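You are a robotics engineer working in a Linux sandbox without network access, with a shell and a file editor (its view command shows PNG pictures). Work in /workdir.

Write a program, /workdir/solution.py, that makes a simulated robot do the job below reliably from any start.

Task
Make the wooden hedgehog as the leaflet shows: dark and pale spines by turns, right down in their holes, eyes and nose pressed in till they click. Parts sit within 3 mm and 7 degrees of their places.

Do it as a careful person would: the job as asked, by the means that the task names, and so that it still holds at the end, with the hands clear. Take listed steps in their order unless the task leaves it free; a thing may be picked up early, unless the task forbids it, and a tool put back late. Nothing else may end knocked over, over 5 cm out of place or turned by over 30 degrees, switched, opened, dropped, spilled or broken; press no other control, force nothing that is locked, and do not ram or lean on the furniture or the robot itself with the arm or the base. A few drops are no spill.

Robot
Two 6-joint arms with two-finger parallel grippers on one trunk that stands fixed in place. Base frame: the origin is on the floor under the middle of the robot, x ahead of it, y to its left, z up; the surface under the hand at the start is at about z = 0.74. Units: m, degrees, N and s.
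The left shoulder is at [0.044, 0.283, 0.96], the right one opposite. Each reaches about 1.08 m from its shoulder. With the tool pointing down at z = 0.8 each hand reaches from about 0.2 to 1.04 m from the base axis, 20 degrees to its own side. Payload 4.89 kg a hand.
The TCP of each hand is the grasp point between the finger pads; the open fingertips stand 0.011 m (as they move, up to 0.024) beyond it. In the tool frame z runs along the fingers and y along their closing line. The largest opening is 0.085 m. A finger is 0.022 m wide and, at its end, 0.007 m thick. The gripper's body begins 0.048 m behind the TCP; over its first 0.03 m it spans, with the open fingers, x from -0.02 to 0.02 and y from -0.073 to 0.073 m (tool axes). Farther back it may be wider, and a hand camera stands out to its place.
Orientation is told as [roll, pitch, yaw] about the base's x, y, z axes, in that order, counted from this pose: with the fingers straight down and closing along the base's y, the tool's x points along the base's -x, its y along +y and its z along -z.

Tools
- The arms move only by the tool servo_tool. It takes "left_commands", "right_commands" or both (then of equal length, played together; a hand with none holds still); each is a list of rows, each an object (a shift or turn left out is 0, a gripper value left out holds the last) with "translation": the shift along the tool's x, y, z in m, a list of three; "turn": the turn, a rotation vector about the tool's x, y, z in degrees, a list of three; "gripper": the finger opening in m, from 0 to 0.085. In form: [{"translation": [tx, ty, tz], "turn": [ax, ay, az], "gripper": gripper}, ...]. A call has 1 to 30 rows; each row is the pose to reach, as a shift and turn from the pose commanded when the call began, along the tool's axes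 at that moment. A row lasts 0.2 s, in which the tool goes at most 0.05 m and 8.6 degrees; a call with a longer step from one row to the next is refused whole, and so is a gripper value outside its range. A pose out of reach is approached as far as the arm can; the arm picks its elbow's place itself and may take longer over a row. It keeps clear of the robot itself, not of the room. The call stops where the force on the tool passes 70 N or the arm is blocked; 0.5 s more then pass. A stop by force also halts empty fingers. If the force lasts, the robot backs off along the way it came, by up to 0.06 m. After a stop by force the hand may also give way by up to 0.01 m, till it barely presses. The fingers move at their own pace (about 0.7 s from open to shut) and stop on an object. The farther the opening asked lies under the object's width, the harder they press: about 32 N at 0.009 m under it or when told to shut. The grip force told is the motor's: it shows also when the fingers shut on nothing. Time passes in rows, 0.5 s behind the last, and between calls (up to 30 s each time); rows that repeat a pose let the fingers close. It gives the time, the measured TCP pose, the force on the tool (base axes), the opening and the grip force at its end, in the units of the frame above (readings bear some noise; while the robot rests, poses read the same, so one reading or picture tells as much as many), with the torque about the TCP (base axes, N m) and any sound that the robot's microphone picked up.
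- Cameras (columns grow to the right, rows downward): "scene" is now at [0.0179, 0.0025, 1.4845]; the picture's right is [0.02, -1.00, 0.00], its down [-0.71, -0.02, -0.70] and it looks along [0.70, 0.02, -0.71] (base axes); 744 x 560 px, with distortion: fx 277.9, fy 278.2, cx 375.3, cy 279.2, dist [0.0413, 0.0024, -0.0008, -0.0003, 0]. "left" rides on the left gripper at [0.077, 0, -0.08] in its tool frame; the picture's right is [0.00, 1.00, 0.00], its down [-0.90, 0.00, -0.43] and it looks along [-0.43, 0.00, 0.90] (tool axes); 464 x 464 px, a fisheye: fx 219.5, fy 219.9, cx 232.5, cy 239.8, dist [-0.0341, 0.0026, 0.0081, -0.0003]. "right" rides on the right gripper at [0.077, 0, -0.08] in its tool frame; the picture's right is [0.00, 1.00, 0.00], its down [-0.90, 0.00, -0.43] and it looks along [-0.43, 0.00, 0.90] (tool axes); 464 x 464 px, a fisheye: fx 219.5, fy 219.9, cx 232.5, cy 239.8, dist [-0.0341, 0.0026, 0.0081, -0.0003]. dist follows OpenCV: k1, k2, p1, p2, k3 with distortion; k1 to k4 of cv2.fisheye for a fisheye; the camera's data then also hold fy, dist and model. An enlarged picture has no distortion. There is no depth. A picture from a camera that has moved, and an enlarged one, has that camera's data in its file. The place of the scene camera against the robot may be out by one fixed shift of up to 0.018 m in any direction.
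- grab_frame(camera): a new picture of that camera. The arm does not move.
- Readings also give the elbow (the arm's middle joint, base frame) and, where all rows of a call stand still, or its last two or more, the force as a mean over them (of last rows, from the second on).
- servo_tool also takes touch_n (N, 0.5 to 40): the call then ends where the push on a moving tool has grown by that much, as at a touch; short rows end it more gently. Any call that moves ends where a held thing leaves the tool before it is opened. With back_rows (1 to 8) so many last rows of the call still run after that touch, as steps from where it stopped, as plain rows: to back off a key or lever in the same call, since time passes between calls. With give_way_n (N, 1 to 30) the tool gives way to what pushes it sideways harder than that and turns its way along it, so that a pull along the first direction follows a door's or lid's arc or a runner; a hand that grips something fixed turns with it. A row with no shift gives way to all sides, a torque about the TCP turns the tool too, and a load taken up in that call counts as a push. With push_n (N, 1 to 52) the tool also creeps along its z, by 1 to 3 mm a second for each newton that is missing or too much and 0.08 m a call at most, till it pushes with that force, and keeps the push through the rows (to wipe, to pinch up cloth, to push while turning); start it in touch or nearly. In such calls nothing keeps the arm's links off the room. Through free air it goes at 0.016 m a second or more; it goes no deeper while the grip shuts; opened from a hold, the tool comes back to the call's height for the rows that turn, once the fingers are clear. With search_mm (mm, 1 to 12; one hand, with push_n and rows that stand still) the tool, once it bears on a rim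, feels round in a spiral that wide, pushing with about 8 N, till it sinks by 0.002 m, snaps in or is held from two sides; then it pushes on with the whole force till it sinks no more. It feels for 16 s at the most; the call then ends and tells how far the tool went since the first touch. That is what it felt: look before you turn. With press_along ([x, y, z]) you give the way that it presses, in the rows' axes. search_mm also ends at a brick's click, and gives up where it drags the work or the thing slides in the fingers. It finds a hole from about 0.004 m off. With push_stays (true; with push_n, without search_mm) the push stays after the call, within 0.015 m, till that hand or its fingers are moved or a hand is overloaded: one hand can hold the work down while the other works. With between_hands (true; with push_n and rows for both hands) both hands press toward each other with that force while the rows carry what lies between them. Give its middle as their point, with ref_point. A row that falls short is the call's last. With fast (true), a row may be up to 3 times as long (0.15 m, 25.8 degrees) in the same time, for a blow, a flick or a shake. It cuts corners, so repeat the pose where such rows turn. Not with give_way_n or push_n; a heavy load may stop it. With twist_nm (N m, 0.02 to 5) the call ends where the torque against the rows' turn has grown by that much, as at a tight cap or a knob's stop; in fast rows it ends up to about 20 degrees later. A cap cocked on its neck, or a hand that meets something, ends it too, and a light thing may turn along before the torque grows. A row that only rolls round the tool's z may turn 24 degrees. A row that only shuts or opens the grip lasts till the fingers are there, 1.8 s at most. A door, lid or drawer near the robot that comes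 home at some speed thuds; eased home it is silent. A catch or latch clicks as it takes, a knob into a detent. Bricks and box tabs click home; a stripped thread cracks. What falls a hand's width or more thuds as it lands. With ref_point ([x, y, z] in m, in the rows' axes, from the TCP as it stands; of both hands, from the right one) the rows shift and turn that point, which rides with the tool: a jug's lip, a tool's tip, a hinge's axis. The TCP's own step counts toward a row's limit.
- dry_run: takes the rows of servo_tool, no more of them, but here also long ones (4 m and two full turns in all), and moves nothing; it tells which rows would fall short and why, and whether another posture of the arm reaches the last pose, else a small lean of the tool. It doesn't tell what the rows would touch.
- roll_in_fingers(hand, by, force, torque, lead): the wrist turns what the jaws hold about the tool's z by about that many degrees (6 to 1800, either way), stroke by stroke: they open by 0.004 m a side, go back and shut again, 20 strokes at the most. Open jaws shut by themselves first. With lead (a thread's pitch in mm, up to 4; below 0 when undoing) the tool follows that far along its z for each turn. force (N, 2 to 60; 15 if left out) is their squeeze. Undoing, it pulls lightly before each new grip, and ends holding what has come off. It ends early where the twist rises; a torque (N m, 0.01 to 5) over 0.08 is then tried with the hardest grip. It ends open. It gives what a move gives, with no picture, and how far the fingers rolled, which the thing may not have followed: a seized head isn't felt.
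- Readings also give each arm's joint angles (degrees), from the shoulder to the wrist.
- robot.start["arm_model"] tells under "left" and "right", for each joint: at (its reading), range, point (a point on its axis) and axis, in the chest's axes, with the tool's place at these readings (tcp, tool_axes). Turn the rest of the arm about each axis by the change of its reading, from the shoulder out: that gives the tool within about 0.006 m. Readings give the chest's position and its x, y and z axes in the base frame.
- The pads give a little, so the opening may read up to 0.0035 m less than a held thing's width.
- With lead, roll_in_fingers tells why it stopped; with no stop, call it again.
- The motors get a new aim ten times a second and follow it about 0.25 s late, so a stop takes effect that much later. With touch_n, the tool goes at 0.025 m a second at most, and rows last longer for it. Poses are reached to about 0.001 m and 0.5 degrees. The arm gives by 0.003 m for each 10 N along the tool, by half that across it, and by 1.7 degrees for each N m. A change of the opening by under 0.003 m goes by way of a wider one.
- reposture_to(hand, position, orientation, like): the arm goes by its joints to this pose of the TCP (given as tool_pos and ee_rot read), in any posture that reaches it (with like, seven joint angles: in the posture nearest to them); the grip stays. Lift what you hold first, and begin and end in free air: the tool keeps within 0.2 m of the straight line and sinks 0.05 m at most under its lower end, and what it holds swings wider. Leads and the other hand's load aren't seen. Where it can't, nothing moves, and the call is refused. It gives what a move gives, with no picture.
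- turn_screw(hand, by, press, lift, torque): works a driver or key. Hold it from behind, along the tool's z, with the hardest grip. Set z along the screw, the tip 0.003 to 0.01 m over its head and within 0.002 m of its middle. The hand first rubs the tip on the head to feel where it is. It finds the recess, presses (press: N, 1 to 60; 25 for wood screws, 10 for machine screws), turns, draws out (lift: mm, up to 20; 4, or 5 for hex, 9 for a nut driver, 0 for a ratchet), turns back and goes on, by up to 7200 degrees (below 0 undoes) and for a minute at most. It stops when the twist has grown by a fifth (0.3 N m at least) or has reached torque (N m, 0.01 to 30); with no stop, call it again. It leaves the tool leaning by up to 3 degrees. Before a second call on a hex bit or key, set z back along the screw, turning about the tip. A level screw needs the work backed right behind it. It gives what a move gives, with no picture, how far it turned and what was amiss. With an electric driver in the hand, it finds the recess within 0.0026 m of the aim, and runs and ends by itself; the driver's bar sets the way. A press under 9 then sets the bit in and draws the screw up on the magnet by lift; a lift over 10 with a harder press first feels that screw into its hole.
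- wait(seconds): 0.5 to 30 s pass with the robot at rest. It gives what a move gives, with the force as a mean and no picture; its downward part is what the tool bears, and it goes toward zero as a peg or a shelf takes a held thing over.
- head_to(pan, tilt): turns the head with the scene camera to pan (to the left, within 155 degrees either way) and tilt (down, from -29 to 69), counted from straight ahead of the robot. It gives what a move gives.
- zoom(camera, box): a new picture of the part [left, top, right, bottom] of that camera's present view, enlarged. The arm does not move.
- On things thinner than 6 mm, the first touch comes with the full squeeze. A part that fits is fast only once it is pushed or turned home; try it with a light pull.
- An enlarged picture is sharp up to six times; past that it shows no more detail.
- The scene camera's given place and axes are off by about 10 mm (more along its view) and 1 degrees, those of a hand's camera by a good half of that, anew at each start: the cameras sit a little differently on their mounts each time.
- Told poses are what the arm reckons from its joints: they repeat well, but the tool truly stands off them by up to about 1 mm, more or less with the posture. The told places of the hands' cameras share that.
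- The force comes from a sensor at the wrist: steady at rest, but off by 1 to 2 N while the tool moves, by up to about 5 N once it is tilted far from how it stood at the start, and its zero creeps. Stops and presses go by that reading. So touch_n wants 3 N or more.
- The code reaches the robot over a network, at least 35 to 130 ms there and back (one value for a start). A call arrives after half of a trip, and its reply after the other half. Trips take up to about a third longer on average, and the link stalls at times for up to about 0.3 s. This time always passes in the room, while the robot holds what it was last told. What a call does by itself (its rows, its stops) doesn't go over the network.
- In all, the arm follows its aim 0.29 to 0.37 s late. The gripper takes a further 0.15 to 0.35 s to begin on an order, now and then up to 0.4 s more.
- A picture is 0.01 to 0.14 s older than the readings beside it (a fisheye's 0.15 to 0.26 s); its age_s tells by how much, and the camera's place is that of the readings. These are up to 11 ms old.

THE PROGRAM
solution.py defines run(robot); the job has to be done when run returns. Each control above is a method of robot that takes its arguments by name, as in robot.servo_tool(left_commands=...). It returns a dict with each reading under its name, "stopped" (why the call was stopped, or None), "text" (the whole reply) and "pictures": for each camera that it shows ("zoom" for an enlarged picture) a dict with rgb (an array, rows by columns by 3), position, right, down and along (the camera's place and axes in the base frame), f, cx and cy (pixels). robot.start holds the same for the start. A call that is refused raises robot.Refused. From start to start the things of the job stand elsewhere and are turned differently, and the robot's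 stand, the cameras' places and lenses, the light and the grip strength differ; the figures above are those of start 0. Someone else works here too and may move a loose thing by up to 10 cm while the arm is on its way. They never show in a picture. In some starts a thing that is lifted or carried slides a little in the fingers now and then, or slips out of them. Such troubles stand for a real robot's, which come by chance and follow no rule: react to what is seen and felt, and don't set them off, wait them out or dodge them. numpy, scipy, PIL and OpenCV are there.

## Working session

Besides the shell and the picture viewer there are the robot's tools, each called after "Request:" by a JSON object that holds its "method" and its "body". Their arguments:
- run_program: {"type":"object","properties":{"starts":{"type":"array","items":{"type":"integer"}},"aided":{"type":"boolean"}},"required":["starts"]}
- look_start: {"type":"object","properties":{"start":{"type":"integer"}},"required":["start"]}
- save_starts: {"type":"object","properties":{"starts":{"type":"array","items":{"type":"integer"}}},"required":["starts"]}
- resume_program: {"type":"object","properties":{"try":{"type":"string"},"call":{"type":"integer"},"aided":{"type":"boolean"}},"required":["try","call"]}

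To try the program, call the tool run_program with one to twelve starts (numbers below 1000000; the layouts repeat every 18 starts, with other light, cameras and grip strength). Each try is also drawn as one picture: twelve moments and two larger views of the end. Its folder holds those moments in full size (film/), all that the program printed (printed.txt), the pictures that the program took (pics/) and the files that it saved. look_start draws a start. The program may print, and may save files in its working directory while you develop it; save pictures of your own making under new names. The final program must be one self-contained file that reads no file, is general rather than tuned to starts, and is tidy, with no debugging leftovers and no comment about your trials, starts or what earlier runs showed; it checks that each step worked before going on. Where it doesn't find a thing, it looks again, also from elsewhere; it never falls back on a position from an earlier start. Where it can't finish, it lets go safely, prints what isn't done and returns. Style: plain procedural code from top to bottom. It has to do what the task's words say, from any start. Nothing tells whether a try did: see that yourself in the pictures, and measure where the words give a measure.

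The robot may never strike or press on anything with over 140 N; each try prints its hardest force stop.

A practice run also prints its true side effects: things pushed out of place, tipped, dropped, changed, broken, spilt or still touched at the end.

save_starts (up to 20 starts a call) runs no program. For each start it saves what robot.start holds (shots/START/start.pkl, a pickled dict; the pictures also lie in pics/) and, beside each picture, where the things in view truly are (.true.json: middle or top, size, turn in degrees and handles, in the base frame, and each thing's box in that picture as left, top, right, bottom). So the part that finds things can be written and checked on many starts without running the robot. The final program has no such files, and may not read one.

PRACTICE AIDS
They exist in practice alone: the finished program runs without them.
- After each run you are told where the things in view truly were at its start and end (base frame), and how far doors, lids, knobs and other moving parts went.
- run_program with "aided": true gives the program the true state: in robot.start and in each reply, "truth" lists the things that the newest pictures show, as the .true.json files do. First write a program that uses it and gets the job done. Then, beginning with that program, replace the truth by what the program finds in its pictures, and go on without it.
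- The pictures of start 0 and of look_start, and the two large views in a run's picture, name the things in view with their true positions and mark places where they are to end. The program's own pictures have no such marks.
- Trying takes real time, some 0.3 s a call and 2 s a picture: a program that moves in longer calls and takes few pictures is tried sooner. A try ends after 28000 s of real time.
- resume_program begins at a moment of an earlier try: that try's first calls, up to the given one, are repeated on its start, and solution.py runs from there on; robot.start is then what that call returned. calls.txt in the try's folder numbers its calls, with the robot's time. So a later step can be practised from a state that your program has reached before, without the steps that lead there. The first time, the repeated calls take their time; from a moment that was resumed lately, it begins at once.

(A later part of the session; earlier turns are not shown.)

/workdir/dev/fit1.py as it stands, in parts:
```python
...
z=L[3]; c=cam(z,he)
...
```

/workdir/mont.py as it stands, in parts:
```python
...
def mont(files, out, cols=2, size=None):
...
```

View /tmp/m.png

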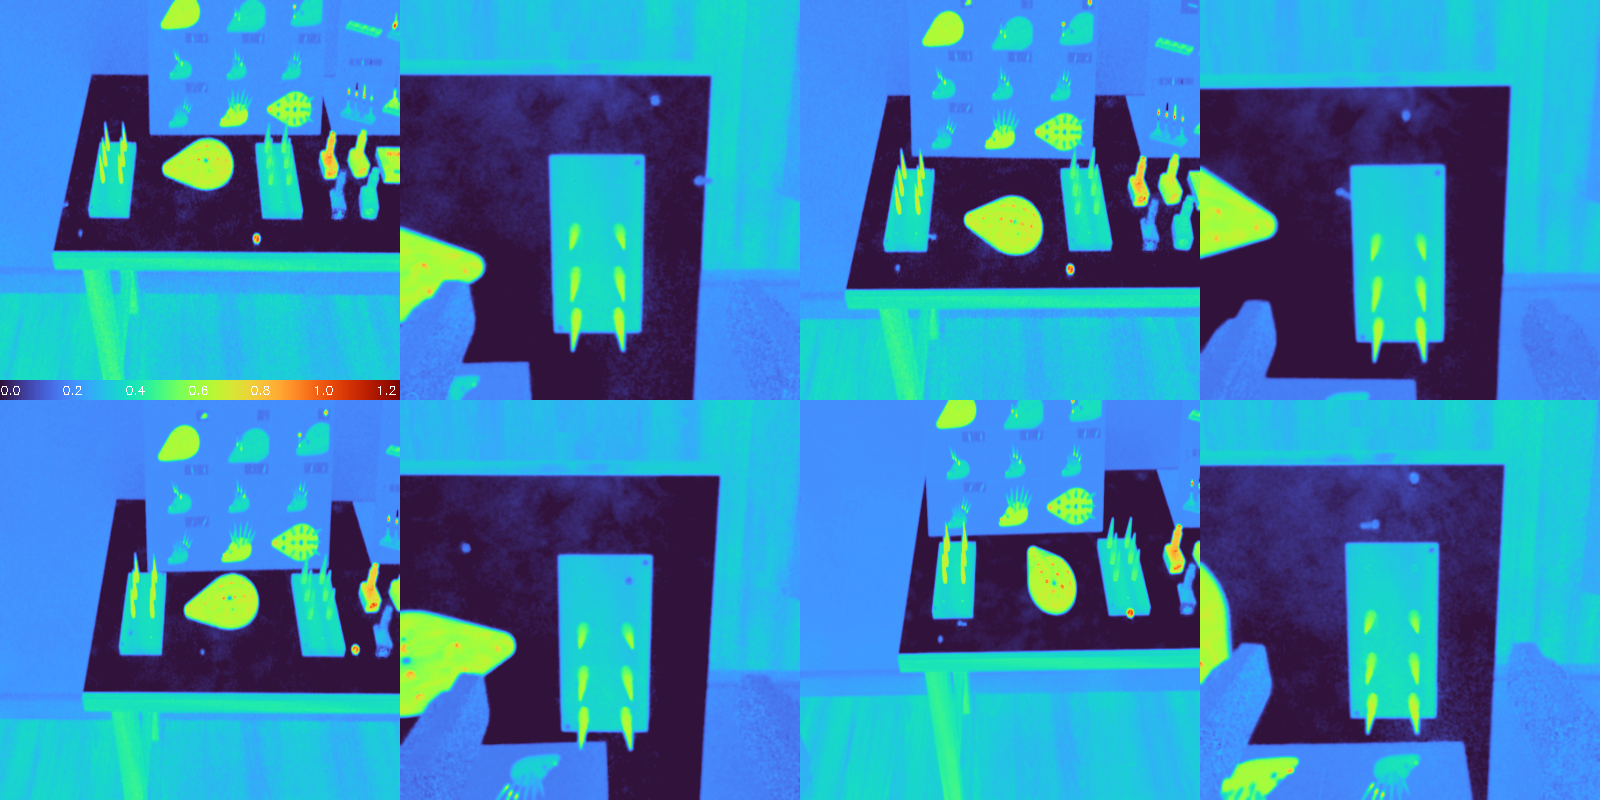

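```bash
cd /workdir && ls -la . dev runs && cat dev/base.py && cat mont.py lm.py
```

```text
.:
total 44
drwxr-xr-x  7 agent agent 4096 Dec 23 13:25 .
drwxr-xr-x 22 root  root  4096 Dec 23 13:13 ..
drwxr-xr-x  2 agent agent 4096 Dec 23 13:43 dev
-rw-r--r--  1 agent agent  394 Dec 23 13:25 lm.py
-rw-r--r--  1 agent agent  666 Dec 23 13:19 mont.py
drwxr-xr-x  2 agent agent 4096 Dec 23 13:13 pics
drwxr-xr-x 18 agent agent 4096 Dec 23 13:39 runs
drwxr-xr-x 20 agent agent 4096 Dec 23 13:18 shots
-rw-r--r--  1 agent agent 5117 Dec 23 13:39 solution.py
drwxr-xr-x  3 agent agent 4096 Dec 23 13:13 start0

dev:
total 56
drwxr-xr-x 2 agent agent 4096 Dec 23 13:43 .
drwxr-xr-x 7 agent agent 4096 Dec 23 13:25 ..
-rw-r--r-- 1 agent agent 3461 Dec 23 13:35 base.py
-rw-r--r-- 1 agent agent 1446 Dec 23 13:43 col.py
-rw-r--r-- 1 agent agent  734 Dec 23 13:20 e1.py
-rw-r--r-- 1 agent agent 1938 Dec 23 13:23 e2.py
-rw-r--r-- 1 agent agent 3717 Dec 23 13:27 e3.py
-rw-r--r-- 1 agent agent 1480 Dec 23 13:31 e4.py
-rw-r--r-- 1 agent agent 2078 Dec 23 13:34 e5.py
-rw-r--r-- 1 agent agent 1656 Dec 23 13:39 e6.py
-rw-r--r-- 1 agent agent 2621 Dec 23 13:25 fit1.py
-rw-r--r-- 1 agent agent 3143 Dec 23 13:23 fit2.py
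-rw-r--r-- 1 agent agent 1080 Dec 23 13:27 fit3.py
-rw-r--r-- 1 agent agent 1179 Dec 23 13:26 ortho.py

runs:
total 72
drwxr-xr-x 18 agent agent 4096 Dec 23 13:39 .
drwxr-xr-x  7 agent agent 4096 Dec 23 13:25 ..
drwxr-xr-x  4 agent agent 4096 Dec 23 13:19 002_start0
drwxr-xr-x  4 agent agent 4096 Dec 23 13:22 003_start12
drwxr-xr-x  4 agent agent 4096 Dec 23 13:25 004_start12
drwxr-xr-x  4 agent agent 4096 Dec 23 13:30 005_start12
drwxr-xr-x  4 agent agent 4096 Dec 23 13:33 006_start11
drwxr-xr-x  4 agent agent 4096 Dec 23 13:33 006_start12
drwxr-xr-x  4 agent agent 4096 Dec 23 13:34 007_start11
drwxr-xr-x  4 agent agent 4096 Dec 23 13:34 007_start12
drwxr-xr-x  4 agent agent 4096 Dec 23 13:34 007_start29
drwxr-xr-x  4 agent agent 4096 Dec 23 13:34 007_start30
drwxr-xr-x  4 agent agent 4096 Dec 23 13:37 008_start12
drwxr-xr-x  4 agent agent 4096 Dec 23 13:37 008_start29
drwxr-xr-x  4 agent agent 4096 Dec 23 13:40 009_start10
drwxr-xr-x  4 agent agent 4096 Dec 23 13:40 009_start17
drwxr-xr-x  4 agent agent 4096 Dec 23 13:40 009_start8
drwxr-xr-x  4 agent agent 4096 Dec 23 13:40 009_start9
import time, pickle
import numpy as np
import cv2
from scipy.spatial.transform import Rotation as Rot

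DOWN = np.diag([-1.0, 1.0, -1.0])
np.set_printoptions(precision=4, suppress=True, linewidth=160)
S = {}

def rv(v):
    return Rot.from_rotvec(np.asarray(v, float), degrees=True).as_matrix()

def ori(yaw=0, pitch=0, roll=0):
    return Rot.from_euler("xyz", [roll, pitch, yaw], degrees=True).as_matrix() @ DOWN

def pose(h):
    r = S["r"]
    e = r[h + "_ee_rot"]
    return np.array(r[h + "_tool_pos"]), ori(e[2], e[1], e[0])

def init(robot):
    S["robot"] = robot
    S["r"] = robot.start
    S["log"] = []
    S["cam"] = {}
    for h in ("left", "right"):
        if h in robot.start.get("pictures", {}):
            c = robot.start["pictures"][h]
            S["cam"][h] = {k: v for k, v in c.items() if k != "rgb"}

CAM_P = np.array([0.077, 0, -0.08])
_a = np.radians(25.6)
CAM_R = np.array([[0, 1, 0], [-np.cos(_a), 0, -np.sin(_a)], [-np.sin(_a), 0, np.cos(_a)]]).T

def servo(h, rows, **kw):
    t = time.time()
    r = S["robot"].servo_tool(**{h + "_commands": rows}, **kw)
    S["r"] = r
    S["dt"] = time.time() - t
    return r

def show(h, tag=""):
    r = S["r"]
    extra = [l for l in r["text"].split("\n") if not l.startswith(("left_", "right_", "time", "chest", "head"))]
    print(tag, "t=%.1f" % r["time"], r[h + "_tool_pos"], r[h + "_ee_rot"], "F", r[h + "_ft_force"], "T", r[h + "_wrist_torque"], "w", r[h + "_grip_width"], r[h + "_grasp_force"], r["stopped"], extra)

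def go(h, p, R=None, grip=None, step=0.04, turn=8.0, **kw):
    while True:
        p0, R0 = pose(h)
        if R is None: R = R0
        d = R0.T @ (np.asarray(p) - p0)
        w = Rot.from_matrix(R0.T @ R).as_rotvec(degrees=True)
        n = int(max(1, np.ceil(np.linalg.norm(d) / step), np.ceil(np.linalg.norm(w) / turn)))
        rows = []
        for i in range(1, min(n, 30) + 1):
            row = {"translation": (d * i / n).tolist(), "turn": (w * i / n).tolist()}
            if grip is not None: row["gripper"] = grip
            rows.append(row)
        r = servo(h, rows, **kw)
        if n <= 30 or r["stopped"]:
            return r

def grip(h, w):
    return servo(h, [{"gripper": w}])

def fish(h, X):
    c = S["cam"][h]
    p, R = pose(h)
    q = (np.atleast_2d(X) - (p + R @ CAM_P)) @ (R @ CAM_R)
    rho = np.hypot(q[:, 0], q[:, 1]) + 1e-12
    th = np.arctan2(rho, q[:, 2])
    k = c["dist"]
    td = th * (1 + k[0] * th**2 + k[1] * th**4 + k[2] * th**6 + k[3] * th**8)
    return np.c_[c["cx"] + c["f"] * td * q[:, 0] / rho, c["cy"] + c["fy"] * td * q[:, 1] / rho], np.linalg.norm(q, axis=1)

def shot(h, X, radius, tag=""):
    uv, d = fish(h, X)
    half = max(30, S["cam"][h]["f"] * np.arctan(radius / d[0]))
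    box = [uv[0, 0] - half, uv[0, 1] - half, uv[0, 0] + half, uv[0, 1] + half]
    r = S["robot"].zoom(camera=h, box=[int(np.clip(round(b),0,464)) for b in box])
    z = dict(r["pictures"]["zoom"])
    z.update(tag=tag, hand=h, pose=pose(h), poses={k: pose(k) for k in ("left", "right")}, truth=r.get("truth"), box=box, read={k: v for k, v in S["r"].items() if k not in ("pictures", "arm_model")})
    S["log"].append(z)
    return z

def aim(h, X, dist, R, **kw):
    Rc = R @ CAM_R
    return go(h, np.asarray(X) - Rc[:, 2] * dist - R @ CAM_P, R, **kw)

def save():
    pickle.dump(S["log"], open("log.pkl", "wb"))

def truth(name, r=None):
    r = r or S["robot"].start
    return [t for t in r["truth"] if t["name"] == name]
import sys, cv2, numpy as np
def mont(files, out, cols=2, size=None):
    ims=[cv2.imread(f) if isinstance(f,str) else f for f in files]
    if size: ims=[cv2.resize(i,(size,int(size*i.shape[0]/i.shape[1])),interpolation=cv2.INTER_AREA if size<i.shape[1] else cv2.INTER_CUBIC) for i in ims]
    h=max(i.shape[0] for i in ims); w=max(i.shape[1] for i in ims)
    rows=(len(ims)+cols-1)//cols
    M=np.zeros((rows*h,cols*w,3),np.uint8)
    for k,i in enumerate(ims):
        M[k//cols*h:k//cols*h+i.shape[0],k%cols*w:k%cols*w+i.shape[1]]=i
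    cv2.imwrite(out,M)
if __name__=="__main__":
    mont(sys.argv[4:], sys.argv[1], int(sys.argv[2]), int(sys.argv[3]) or None)
import pickle,sys,glob
from mont import mont
d=sorted(glob.glob('runs/%s*'%sys.argv[1]))[-1]
L=pickle.load(open(d+'/log.pkl','rb'))
idx=eval('list(range(len(L)))[%s]'%sys.argv[2]) if ':' in sys.argv[2] else eval('[%s]'%sys.argv[2])
mont([L[i]['rgb'][:,:,::-1] for i in idx],'/tmp/m.png',int(sys.argv[3]),int(sys.argv[4]) if len(sys.argv)>4 else None)
print(d,len(L),[L[i]['tag'] for i in idx])
```

```bash
cd /workdir && cat dev/e6.py && cat dev/fit3.py && cat dev/col.py && cat dev/ortho.py
```

```text
def run(robot):
    init(robot)
    go("left", [0.55, 0.36, 1.05]); go("right", [0.55, -0.38, 1.05])
    robot.head_to(pan=0, tilt=44)
    c = robot.start["pictures"]["scene"]
    w = c["f"]*0.42
    r = robot.zoom(camera="scene", box=[int(c["cx"]-w), int(c["cy"]-w*.75), int(c["cx"]+w), int(c["cy"]+w*.75)])
    S["log"].append(dict(r["pictures"]["zoom"], tag="scene", truth=r["truth"]))
    h = "left"
    sp = np.array(truth("walnut spine")[0]["centre"]); sp[2] = 0.744
    X = sp + [-0.02,-0.02,0]
    aim(h, X, 0.33, ori(0, 15)); servo(h, [{}])
    z = shot(h, X, 0.17, "survey")
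    T = [t for t in z["truth"] if t["name"] == "glass eye"]
    print(T)
    e = np.array(max(T, key=lambda t: t["tilt"] + t["centre"][2])["centre"])
    for yaw, pitch in ((0, 20), (-50, 0)):
        aim(h, e, 0.22, ori(yaw, pitch)); servo(h, [{}])
        z = shot(h, e, 0.02, "eye")
    print([t for t in z["truth"] if t["name"] == "glass eye"])
    d = {8: 0.047, 10: 0.052, 13: 0.056}.get(START, 0.05) if 0 else 0.047 + (robot.start["left_tool_pos"][0] > 0.65) * 0.005
    go(h, sp + [0,0,0.16], ori(0), grip=0.025)
    go(h, sp + [0,0,d], ori(0)); grip(h, 0)
    go(h, sp + [0,0,0.17], ori(0))
    go(h, sp + [-0.14,0,0.13], ori(0)); servo(h, [{}])
    p, R = pose(h)
    z = shot(h, p + R[:,2]*0.025, 0.025, "held")
    print(d, [((R.T@(t["centre"]-p)*1e3).round(), t["tilt"]) for t in z["truth"] if t["centre"][2]>0.8 and "spine" in t["name"]], S["r"][h+"_grip_width"])
    r = robot.grab_frame(camera="right")
    aim("right", [0.95,0,0.85], 0.45, ori(30,-40))
    print([t for t in shot("right", [0.95,0,0.85], 0.2)["truth"] if "leaf" in t["name"]])
    save()
exec(open('dev/fit1.py').read().split("Rb=Rot")[0])
he,fs,P,N,rad,dv,Rb,B=pickle.load(open('/tmp/f2.pkl','rb'))
NN=[];H=[]
for v,z in enumerate(L):
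    if z['tag']!='body': continue
    im=z['rgb'].astype(float); m=((im[...,0]-im[...,1])/(im.sum(2)+1)>0.03).astype(np.uint8)
    n,lab,st,ce=cv2.connectedComponentsWithStats(m); i=lab[232,232] or lab[240,245]
    if st[i,0]<2 or st[i,1]<2 or st[i,0]+st[i,2]>462 or st[i,1]+st[i,3]>462: continue
    yy,xx=np.where(lab==i); c=cam(z,he,dv[v])
    for a in np.linspace(0,2*np.pi,72,endpoint=False):
        d=((xx-z['cx'])*np.cos(a)+(yy-z['cy'])*np.sin(a)).max()/z['f']
        n=c[1]@np.array([np.cos(a),np.sin(a),-d]); n/=np.linalg.norm(n)
        NN.append(n@Rb); H.append(n@(c[0]-B)*1e3)
NN=np.array(NN);H=np.array(H); k=NN[:,2]>-0.45; NN=NN[k];H=H[k]
def sup(x):
    return np.maximum(NN@[x[0],0,x[1]]+np.linalg.norm(NN*x[2:5],axis=1),NN@[x[5],0,x[6]]+np.linalg.norm(NN*x[7:10],axis=1))
s=least_squares(lambda x:sup(x)-H,[18,20,63,49,40,-70,13,11,11,11],loss='cauchy',f_scale=.3)
print(s.x,np.percentile(abs(s.fun),[50,90,97]))
import pickle,numpy as np,cv2,json,sys
sys.path.insert(0,'.')
from mont import mont
np.set_printoptions(precision=2,suppress=True,linewidth=200)
exec(open('dev/ortho.py').read().split("mont([a")[0])
for zz in np.arange(-18,24,3):
    row=raw[int((zz+30)/.1)].astype(float)[:,1]
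    w=np.where(row[196:286]<120)[0]
    if len(w): print('s',60.6-zz,'d %.1f'%(len(w)*.1),end='; ')
print()
ims=[]
for s in (8,10,9,17):
    L=pickle.load(open(f'runs/009_start{s}/log.pkl','rb'))
    for z in L[:2]:
        im=cv2.GaussianBlur(z['rgb'].astype(np.float32),(0,0),1)+8
        u=np.log(im[...,0]/im[...,1]); v=np.log(im[...,1]/im[...,2])
        g=u<-0.15; u-=np.median(u[g]); v-=np.median(v[g])
        ims.append(cv2.resize(cv2.applyColorMap(np.clip(u*200,0,255).astype(np.uint8),cv2.COLORMAP_TURBO),(400,400)))
bar=cv2.applyColorMap(np.tile(np.linspace(0,255,400).astype(np.uint8),(20,1)),cv2.COLORMAP_TURBO)
for k in range(7): cv2.putText(bar,'%.1f'%(k*.2),(int(k*40*400/255),14),0,.4,(255,255,255))
ims[0][-20:]=bar
mont(ims,'/tmp/m.png',4)
for s in range(18):
    st=pickle.load(open(f'shots/{s}/start.pkl','rb')); o=[]
    for c in ('scene','left','right'):
        im=cv2.GaussianBlur(st['pictures'][c]['rgb'].astype(np.float32),(0,0),1)+8
        u=np.log(im[...,0]/im[...,1]); v=np.log(im[...,1]/im[...,2]); g=(v-u>0.25)&(v>0)
        o+=[np.median(u[g]),np.median(v[g]),np.median(im[...,1][g])]
    print(np.array(o),end='\n' if s%2 else ' ')
exec(open('dev/fit1.py').read().split("Rb=Rot")[0])
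he,fs,P,N,rad,dv,Rb,B=pickle.load(open('/tmp/f2.pkl','rb'))
L=pickle.load(open('runs/004_start12/log.pkl','rb'))
import sys; sys.path.insert(0,'.')
from mont import mont
def ortho(z,ax,r0,r1,s,grid):
    p,R=z['poses']['right']
    a,b=np.meshgrid(np.arange(*r0,s),np.arange(*r1,s))
    X=p+(a[...,None]*R[:,ax]+b[...,None]*R[:,2])*1e-3
    u=proj(z,cam(z,he),X).astype(np.float32)
    im=cv2.remap(z['rgb'][:,:,::-1].copy(),u[...,0],u[...,1],cv2.INTER_CUBIC)
    raw=im.copy()
    for g in range(-400,400,grid):
        if r0[0]<=g<r0[1]: k=int((g-r0[0])/s); im[::4,k]=(0,0,255); cv2.putText(im,str(g),(k,10),0,.35,(255,0,0))
        if r1[0]<=g<r1[1]: k=int((g-r1[0])/s); im[k,::4]=(0,0,255); cv2.putText(im,str(g),(0,k),0,.35,(255,0,0))
    return im,raw
a,raw=ortho(L[21],1,(-25,25),(-30,65),.1,10)
mont([a,ortho(L[24],1,(-25,75),(-100,90),.2,10)[0],ortho(L[20],0,(-75,125),(-300,80),.4,20)[0]],'/tmp/m.png',3)
for zz in np.arange(24,62,2):
    row=raw[int((zz+30)/.1)].astype(float); c=(row[:,2]-row[:,1])/row.sum(1)
    w=np.where(c[160:340]>0.02)[0]
    if len(w): print(zz,(w[0]+160)*.1-25,(w[-1]+160)*.1-25,len(w)*.1)
```

View /workdir/start0/pics/000_scene.png

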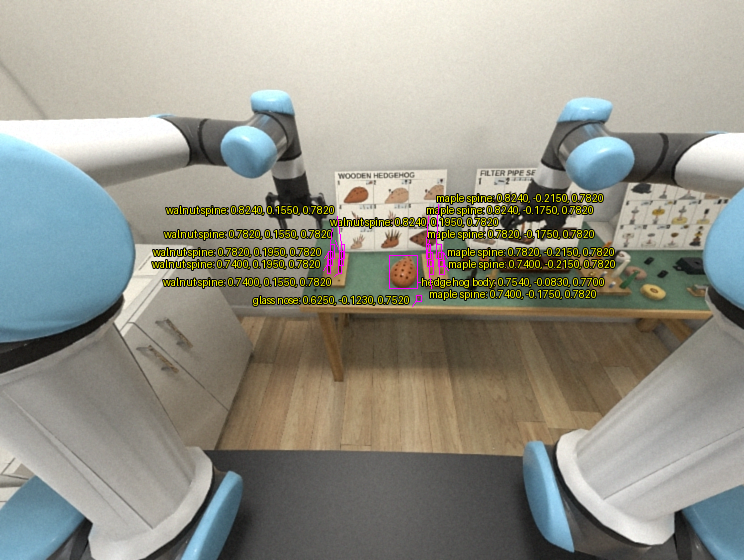

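```bash
cd /workdir && python3 - <<'E'
import pickle
from mont import mont
ims=[]
for s in (8,9,10,17):
    L=pickle.load(open(f'runs/009_start{s}/log.pkl','rb'))
    ims+=[z['rgb'][:,:,::-1] for z in L[:5]]
mont(ims,'/tmp/m.png',5,380)
E
cat dev/fit1.py dev/fit2.py
```

```text
import pickle, numpy as np, cv2
from scipy.optimize import least_squares
from scipy.spatial.transform import Rotation as Rot
from scipy.ndimage import map_coordinates, gaussian_filter
np.set_printoptions(precision=2, suppress=True, linewidth=160)
L=pickle.load(open('runs/003_start12/log.pkl','rb'))+pickle.load(open('runs/004_start12/log.pkl','rb'))[:16]
def cam(z,he,dv=np.zeros(6)):
    Rc=np.array([z['right'],z['down'],z['along']]).T
    u,s,vt=np.linalg.svd(Rc); Rc=u@vt
    return z['position']+Rc@(he[:3]+dv[:3])*1e-3, Rc@Rot.from_rotvec(he[3:6]+dv[3:],degrees=True).as_matrix()
def proj(z,c,X,fs=0):
    q=(X-c[0])@c[1]
    return np.stack([z['cx']+z['f']*(1+fs)*q[...,0]/q[...,2],z['cy']+z['f']*(1+fs)*q[...,1]/q[...,2]],-1)
def ray(z,c,uv):
    d=c[1]@np.array([(uv[0]-z['cx'])/z['f'],(uv[1]-z['cy'])/z['f'],1]); return d/np.linalg.norm(d)
def blobs(z):
    r=z['rgb'][:,:,0].astype(np.float32)
    k=int(z['f']*0.014/0.2)|1
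    bg=cv2.morphologyEx(cv2.GaussianBlur(r,(0,0),1),cv2.MORPH_CLOSE,cv2.getStructuringElement(cv2.MORPH_ELLIPSE,(k,k)))
    m=(r<0.62*bg).astype(np.uint8)
    n,lab,st,ce=cv2.connectedComponentsWithStats(m)
    return np.array([ce[i] for i in range(1,n) if 30<st[i,4]<600])
Rb=Rot.from_euler('z',6,degrees=True).as_matrix(); B=np.array([.744,.011,.74])
uv=[(177,230),(235,222),(292,216),(175,287),(241,283),(308,271),(184,339),(248,340),(311,324),(203,378),(253,381),(302,367),(193,131),(255,124),(216,57)]
zs=[.05,.054,.05,.053,.058,.053,.051,.056,.051,.044,.049,.044,.034,.034,.022]
he=np.zeros(6)
z=L[3]; c=cam(z,he)
X=np.array([c[0]+ray(z,c,u)*((.74+h-c[0][2])/ray(z,c,u)[2]) for u,h in zip(uv,zs)])
views=[z for z in L if z['tag']=='body']; BL=[blobs(z) for z in views]
for it,tol in enumerate([14,10,8,5,3]):
    obs=[]
    for v,z in enumerate(views):
        p=proj(z,cam(z,he),X)
        best=None
        offs=[np.zeros(2)] if it else [b-q for b in BL[v] for q in p if np.linalg.norm(b-q)<40]
        for o in offs:
            D=np.linalg.norm(p[:,None]+o-BL[v][None],axis=2)
            sc=np.minimum(D.min(1),tol).sum()
            if best is None or sc<best[0]: best=(sc,D)
        D=best[1]
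        obs+=[(v,i,BL[v][D[i].argmin()]) for i in range(15) if D[i].min()<tol]
    def res(x):
        cs=[cam(z,x[:6]) for z in views]; P=x[6:].reshape(-1,3)*1e-3
        return np.concatenate([proj(views[v],cs[v],P[i])-u for v,i,u in obs]+[x[:3]/10,x[3:6]])
    s=least_squares(res,np.r_[he,X.ravel()*1e3],loss='soft_l1')
    he=s.x[:6]; X=s.x[6:].reshape(-1,3)*1e-3
    print(len(obs),np.median(abs(s.fun)),he)
print((X-B)@Rb*1e3)
pickle.dump((he,X),open('/tmp/f1.pkl','wb'))
exec(open('dev/fit1.py').read().split("Rb=Rot")[0])
he,X=pickle.load(open('/tmp/f1.pkl','rb'))
Rb=Rot.from_euler('z',7,degrees=True).as_matrix(); B=np.array([.744,.012,.74])
P=(X-B)@Rb*1e3
N=np.array([[(p[0]-20)/75,p[1]/75] for p in P]); N[12:]=0
rad=np.r_[np.full(12,3.8),3,3,3.3]
T=np.linspace(0,2*np.pi,32,endpoint=False)
def frame(n):
    n=np.array([n[0],n[1],1.]); n/=np.linalg.norm(n); a=np.cross([0,1,0],n); a/=np.linalg.norm(a); return a,np.cross(n,a),n
def circ(p,n,r,T):
    a,b,_=frame(n); return (p+r*(np.cos(T)[:,None]*a+np.sin(T)[:,None]*b))@Rb.T*1e-3+B
ims=[gaussian_filter(z['rgb'][:,:,0].astype(float),0.6) for z in L]
dv=np.zeros((len(L),6)); fs=0
from scipy.sparse import lil_matrix
for it,w in enumerate([7,4,3,3]):
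    obs=[]
    for v,z in enumerate(L):
        c=cam(z,he,dv[v])
        for i in range(15):
            C=circ(P[i],N[i],rad[i],T); d=c[0]-C.mean(0); d/=np.linalg.norm(d)
            if d@(Rb@frame(N[i])[2])<0.72: continue
            u=proj(z,c,C,fs)
            if u.min()<8 or u.max()>455: continue
            t=np.roll(u,-1,0)-np.roll(u,1,0); n=np.c_[t[:,1],-t[:,0]]; n/=np.linalg.norm(n,axis=1)[:,None]
            if ((u-u.mean(0))*n).sum()<0: n=-n
            ww=w*z['f']/1100+.5
            s=np.arange(-ww,ww+.01,.25); pts=u[:,None]+n[:,None]*s[None,:,None]
            I=map_coordinates(ims[v],[pts[...,1],pts[...,0]],order=3); g=np.gradient(I,axis=1)*4
            k=g.argmax(1); ok=(g.max(1)>18)&(k>0)&(k<len(s)-1)
            gg=np.maximum(g-0.6*g.max(1)[:,None],0); sm=(gg*s).sum(1)/(gg.sum(1)+1e-9)
            if ok.sum()>20: obs.append((v,i,T[ok],(u+n*sm[:,None])[ok],n[ok]))
    def unpack(x): return x[:6],x[6],x[7:52].reshape(15,3),x[52:82].reshape(15,2),x[82:97],x[97:].reshape(-1,6)
    def res(x):
        he,fs,P,N,rad,dv=unpack(x); cs=[cam(z,he,dv[v]) for v,z in enumerate(L)]
        return np.concatenate([((proj(L[v],cs[v],circ(P[i],N[i],rad[i],t),fs)-u)*n).sum(1)/.3 for v,i,t,u,n in obs]+[(dv/[.1,.1,.1,.02,.02,.02]).ravel(),[fs/.003]])
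    x0=np.r_[he,fs,P.ravel(),N.ravel(),rad,dv.ravel()]
    J=lil_matrix((len(res(x0)),len(x0))); k=0
    for v,i,t,u,n in obs:
        J[k:k+len(t),list(range(7))+list(range(7+3*i,10+3*i))+[52+2*i,53+2*i,82+i]+list(range(97+6*v,103+6*v))]=1; k+=len(t)
    for j in range(dv.size): J[k+j,97+j]=1
    J[-1,6]=1
    from scipy.optimize._numdiff import approx_derivative
    x=x0
    for g in range(4):
        r=res(x); Jm=approx_derivative(res,x,sparsity=J.tocsr(),method='2-point').toarray(); W=1/np.sqrt(1+r**2); W[k:]=1
        x=x-np.linalg.solve((Jm*W[:,None]).T@Jm+1e-6*np.eye(len(x)),Jm.T@(W*r))
    he,fs,P,N,rad,dv=unpack(x)
    print(len(obs),np.median(abs(r))*.3,he,fs,dv.std(0))
# symmetrise
l=[0,3,6,9,12]; rr=[2,5,8,11,13]; m=[1,4,7,10,14]
mid=np.r_[(P[l]+P[rr])/2,P[m]]; k,b=np.polyfit(mid[:,0],mid[:,1],1); print('yaw',7+np.degrees(k),b)
Rz=Rot.from_euler('z',k).as_matrix()
for i in range(15):
    n=frame(N[i])[2]@Rz
    print(i,(P[i]-[0,b,0])@Rz,np.degrees(np.arctan2(n[:2],n[2])),'tilt %.1f r %.2f'%(np.degrees(np.arccos(n[2])),rad[i]))
pickle.dump((he,fs,P,N,rad,dv,Rb@Rz,B+Rb@[0,b*1e-3,0]),open('/tmp/f2.pkl','wb'))
```

View /tmp/m.png

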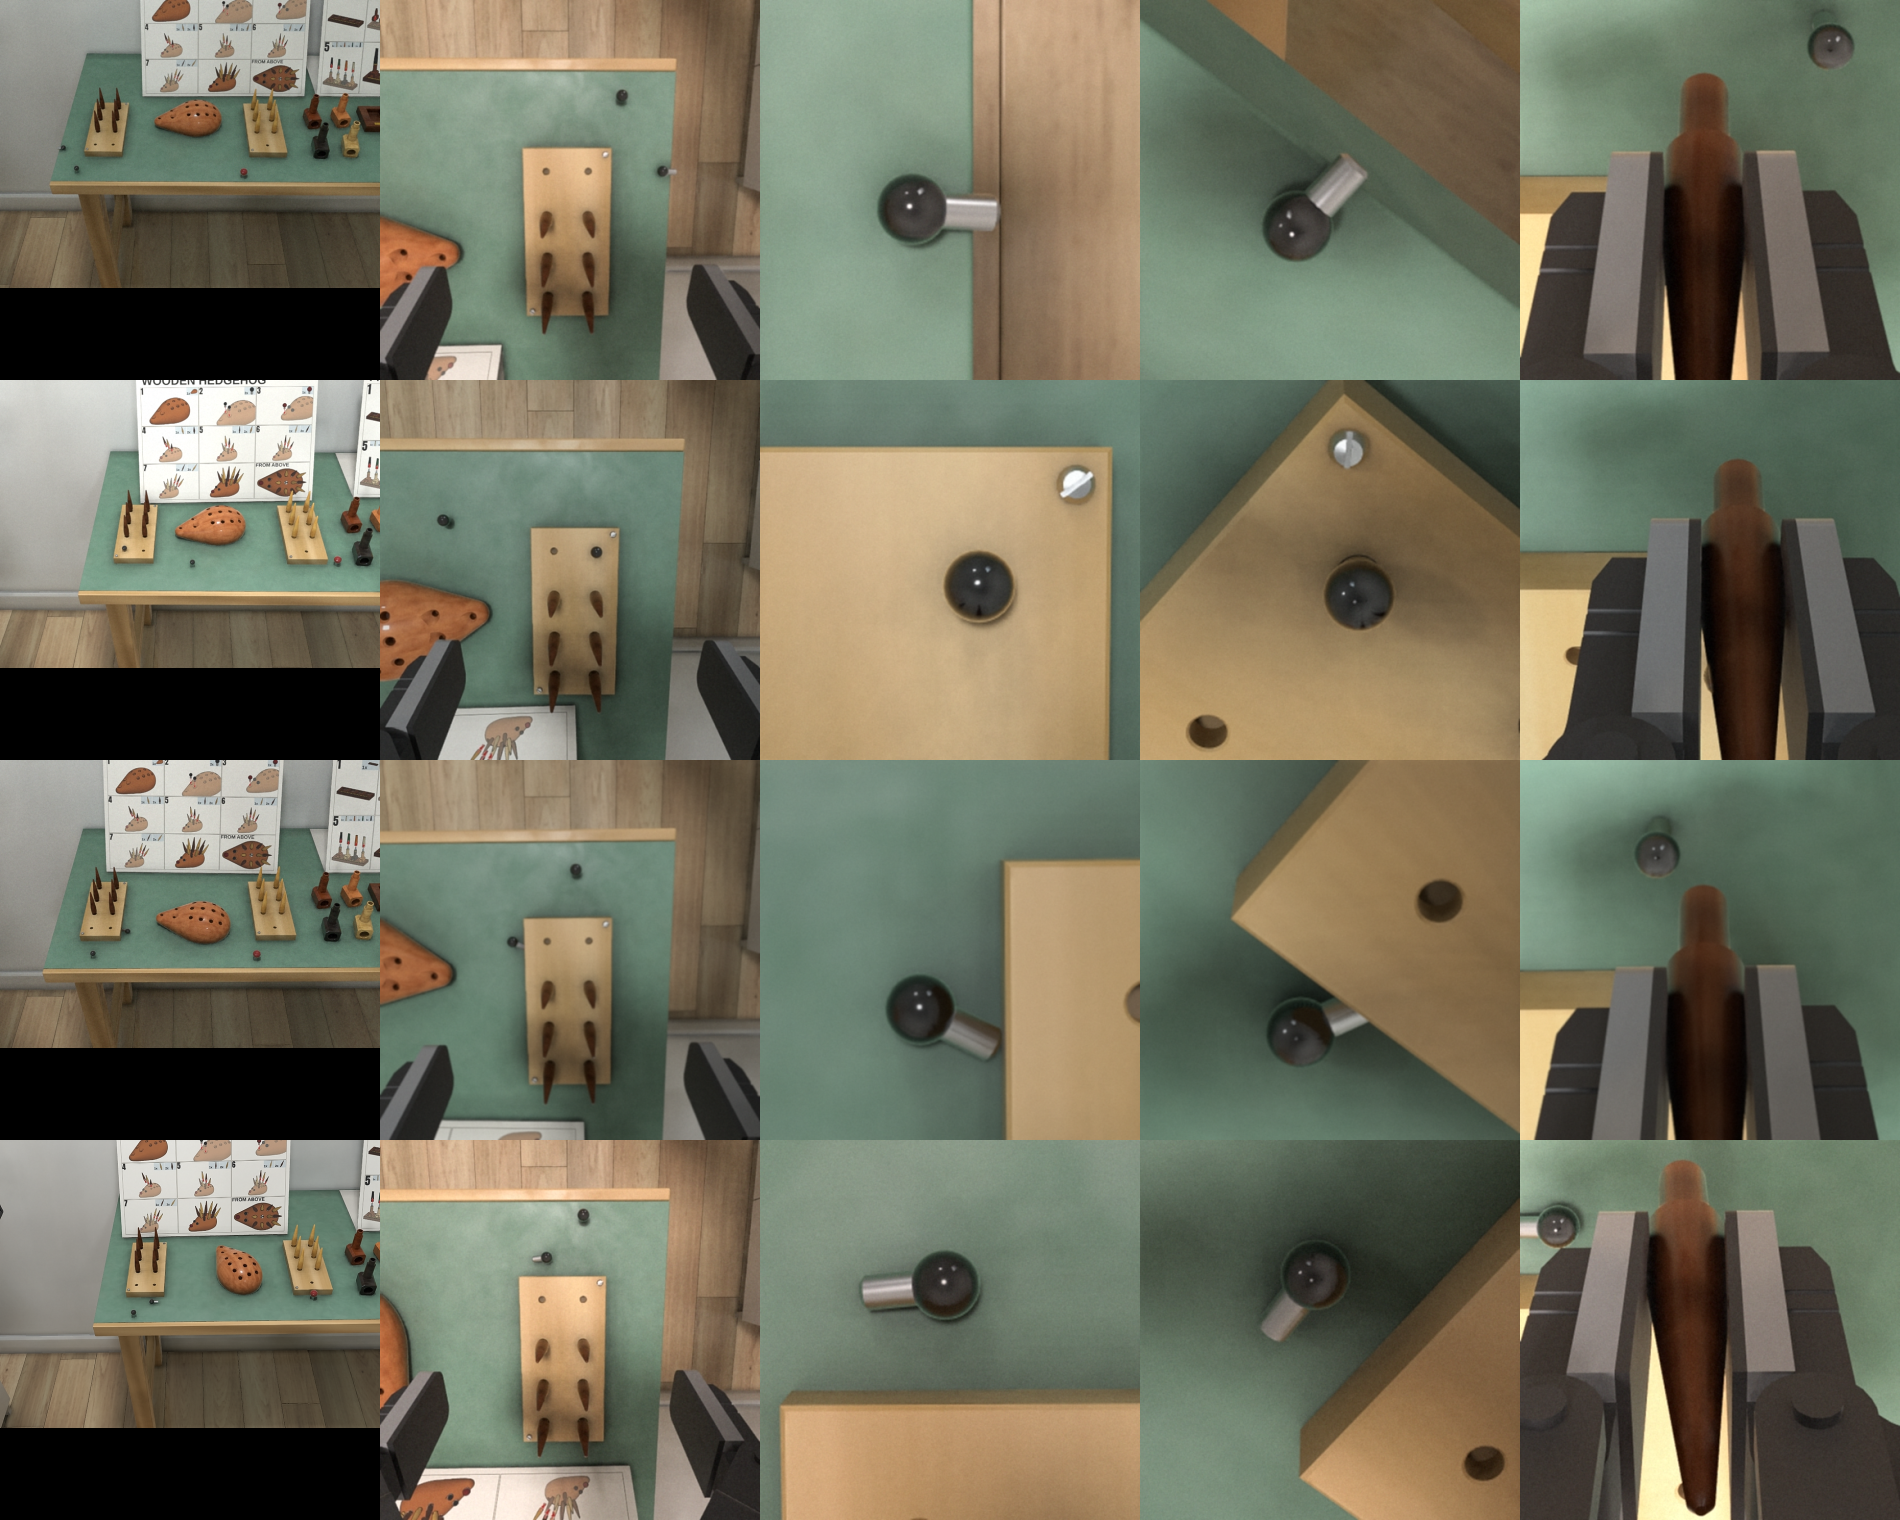

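```bash
cd /workdir && for s in 8 9 10 17; do tail -n 6 runs/009_start$s/printed.txt | cut -c1-420 | grep -v "glass eye" ; done; python3 - <<'E'
import json,glob,pickle
for s in range(18):
    T={}
    for f in glob.glob(f'shots/{s}/**/*.true.json',recursive=True):
        d=json.load(open(f))
        d=d if isinstance(d,list) else d.get('things',d)
        for t in d: T[(t['name'],tuple(t.get('centre',t.get('top',[]))))]=t
    b=[t for t in T.values() if 'body' in t['name']][0]
    w=sorted(t['centre'][:2] for t in T.values() if 'walnut' in t['name']); m=sorted(t['centre'][:2] for t in T.values() if 'maple' in t['name'])
    l=[{k:v for k,v in t.items() if k in('centre','yaw','tilt','size')} for t in T.values() if 'leaf' in t['name']]
    st=pickle.load(open(f'shots/{s}/start.pkl','rb'))
    print(s,b['centre'][:2],b['yaw'],w[:1],m[:1],l,st['chest position'])
print(st['arm_model']['left'])
print({k:v for k,v in st['pictures']['left'].items() if k!='rgb'})
print({k:v for k,v in st['pictures']['scene'].items() if k!='rgb'})
E
```

```text
0.052 [(array([-1., -0., 16.]), 1)] 0.012
[]
0.047 [(array([ 3., -1., 13.]), 5)] 0.0122
[]
0.047 [(array([ 2.,  0., 14.]), 2)] 0.0119
[]
0.047 [(array([ 2.,  2., 13.]), 5)] 0.0119
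[]
0 [0.754, -0.083] 164.0 [[0.74, 0.155]] [[0.74, -0.215]] [] [-0.0001, -0.0001, 0.9601]
1 [0.812, 0.041] -85.0 [[0.79, 0.205]] [[0.79, -0.165]] [] [-0.0002, 0.0001, 0.9602]
2 [0.721, -0.044] 66.0 [[0.74, 0.105]] [[0.74, -0.265]] [] [-0.0001, 0.0, 0.9601]
3 [0.773, -0.095] 3.0 [[0.74, 0.105]] [[0.74, -0.265]] [] [0.0001, 0.0, 0.9601]
4 [0.722, 0.009] 173.0 [[0.74, 0.155]] [[0.74, -0.215]] [] [0.0, -0.0, 0.96]
5 [0.757, 0.055] 88.0 [[0.79, 0.205]] [[0.79, -0.165]] [] [0.0, 0.0001, 0.9601]
6 [0.79, -0.019] 34.0 [[0.79, 0.155]] [[0.79, -0.215]] [] [-0.0001, 0.0001, 0.9601]
7 [0.757, 0.012] -160.0 [[0.79, 0.155]] [[0.79, -0.215]] [] [0.0001, 0.0001, 0.9599]
8 [0.835, -0.015] -84.0 [[0.79, 0.155]] [[0.79, -0.215]] [] [0.0, -0.0, 0.9599]
9 [0.772, -0.041] -79.0 [[0.74, 0.105]] [[0.74, -0.265]] [] [-0.0, -0.0001, 0.9599]
10 [0.716, -0.021] -100.0 [[0.74, 0.155]] [[0.74, -0.215]] [] [-0.0001, 0.0, 0.96]
11 [0.723, 0.004] -32.0 [[0.74, 0.155]] [[0.74, -0.215]] [] [0.0002, -0.0001, 0.96]
12 [0.744, 0.011] 6.0 [[0.74, 0.155]] [[0.74, -0.215]] [] [-0.0, -0.0, 0.9602]
13 [0.831, -0.107] -111.0 [[0.79, 0.105]] [[0.79, -0.265]] [] [-0.0002, -0.0, 0.9599]
14 [0.718, 0.004] 132.0 [[0.74, 0.155]] [[0.74, -0.215]] [] [0.0001, -0.0001, 0.9599]
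15 [0.741, 0.053] 26.0 [[0.74, 0.155]] [[0.74, -0.215]] [] [0.0, 0.0001, 0.9602]
16 [0.791, 0.066] 13.0 [[0.79, 0.155]] [[0.79, -0.215]] [] [-0.0, -0.0001, 0.96]
17 [0.802, -0.078] -156.0 [[0.79, 0.105]] [[0.79, -0.265]] [] [-0.0, -0.0002, 0.96]
{'at': [9.24, -0.05, 0.0, 98.99, 98.92, 90.0, 9.14], 'range': [[-170.0, 170.0], [-95.0, 112.0], [0.0, 0.0], [2.0, 164.0], [-66.0, 273.0], [-170.0, 170.0], [-175.0, 175.0]], 'point': [[0.06, 0.42, 0.0], [0.0378, 0.2838, 0.0], [0.0378, 0.2838, 0.0], [0.0585, 0.4131, 0.425], [0.4407, 0.351, 0.3641], [0.4203, 0.2256, 0.3641], [0.519, 0.2096, 0.2641]], 'axis': [[0.0, 0.0, -1.0], [0.1606, 0.987, 0.0], [0.0, 0.0, 0.0], [0.1606, 0.987, 0.0], [-0.1606, -0.987, 0.0], [0.987, -0.1606, -0.0003], [0.0003, 0.0, 1.0]], 'slides': [False, False, False, False, False, False, False], 'tcp': [0.519, 0.2096, 0.122], 'tool_axes': [[-1.0, 0.0018, 0.0003], [0.0018, 1.0, 0.0], [-0.0003, 0.0, -1.0]]}
{'position': array([0.4427, 0.2092, 1.162 ]), 'right': array([ 2.1e-03,  1.0e+00, -5.0e-04]), 'down': array([ 0.9028, -0.0016,  0.43  ]), 'along': array([ 0.43  , -0.0014, -0.9028]), 'f': 219.5, 'cx': 232.5, 'cy': 239.8, 'fy': 219.9, 'dist': array([-0.0341,  0.0026,  0.0081, -0.0003]), 'model': 'fisheye', 'age_s': 0.193}
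{'position': array([ 0.0169, -0.0152,  1.4846]), 'right': array([-0.1468, -0.9892,  0.    ]), 'down': array([-0.7067,  0.1049, -0.6997]), 'along': array([ 0.6922, -0.1027, -0.7144]), 'f': 277.3, 'cx': 375.3, 'cy': 279.2, 'fy': 277.5, 'dist': array([ 0.0413,  0.0024, -0.0008, -0.0003,  0.    ]), 'model': 'radial', 'age_s': 0.028}
```

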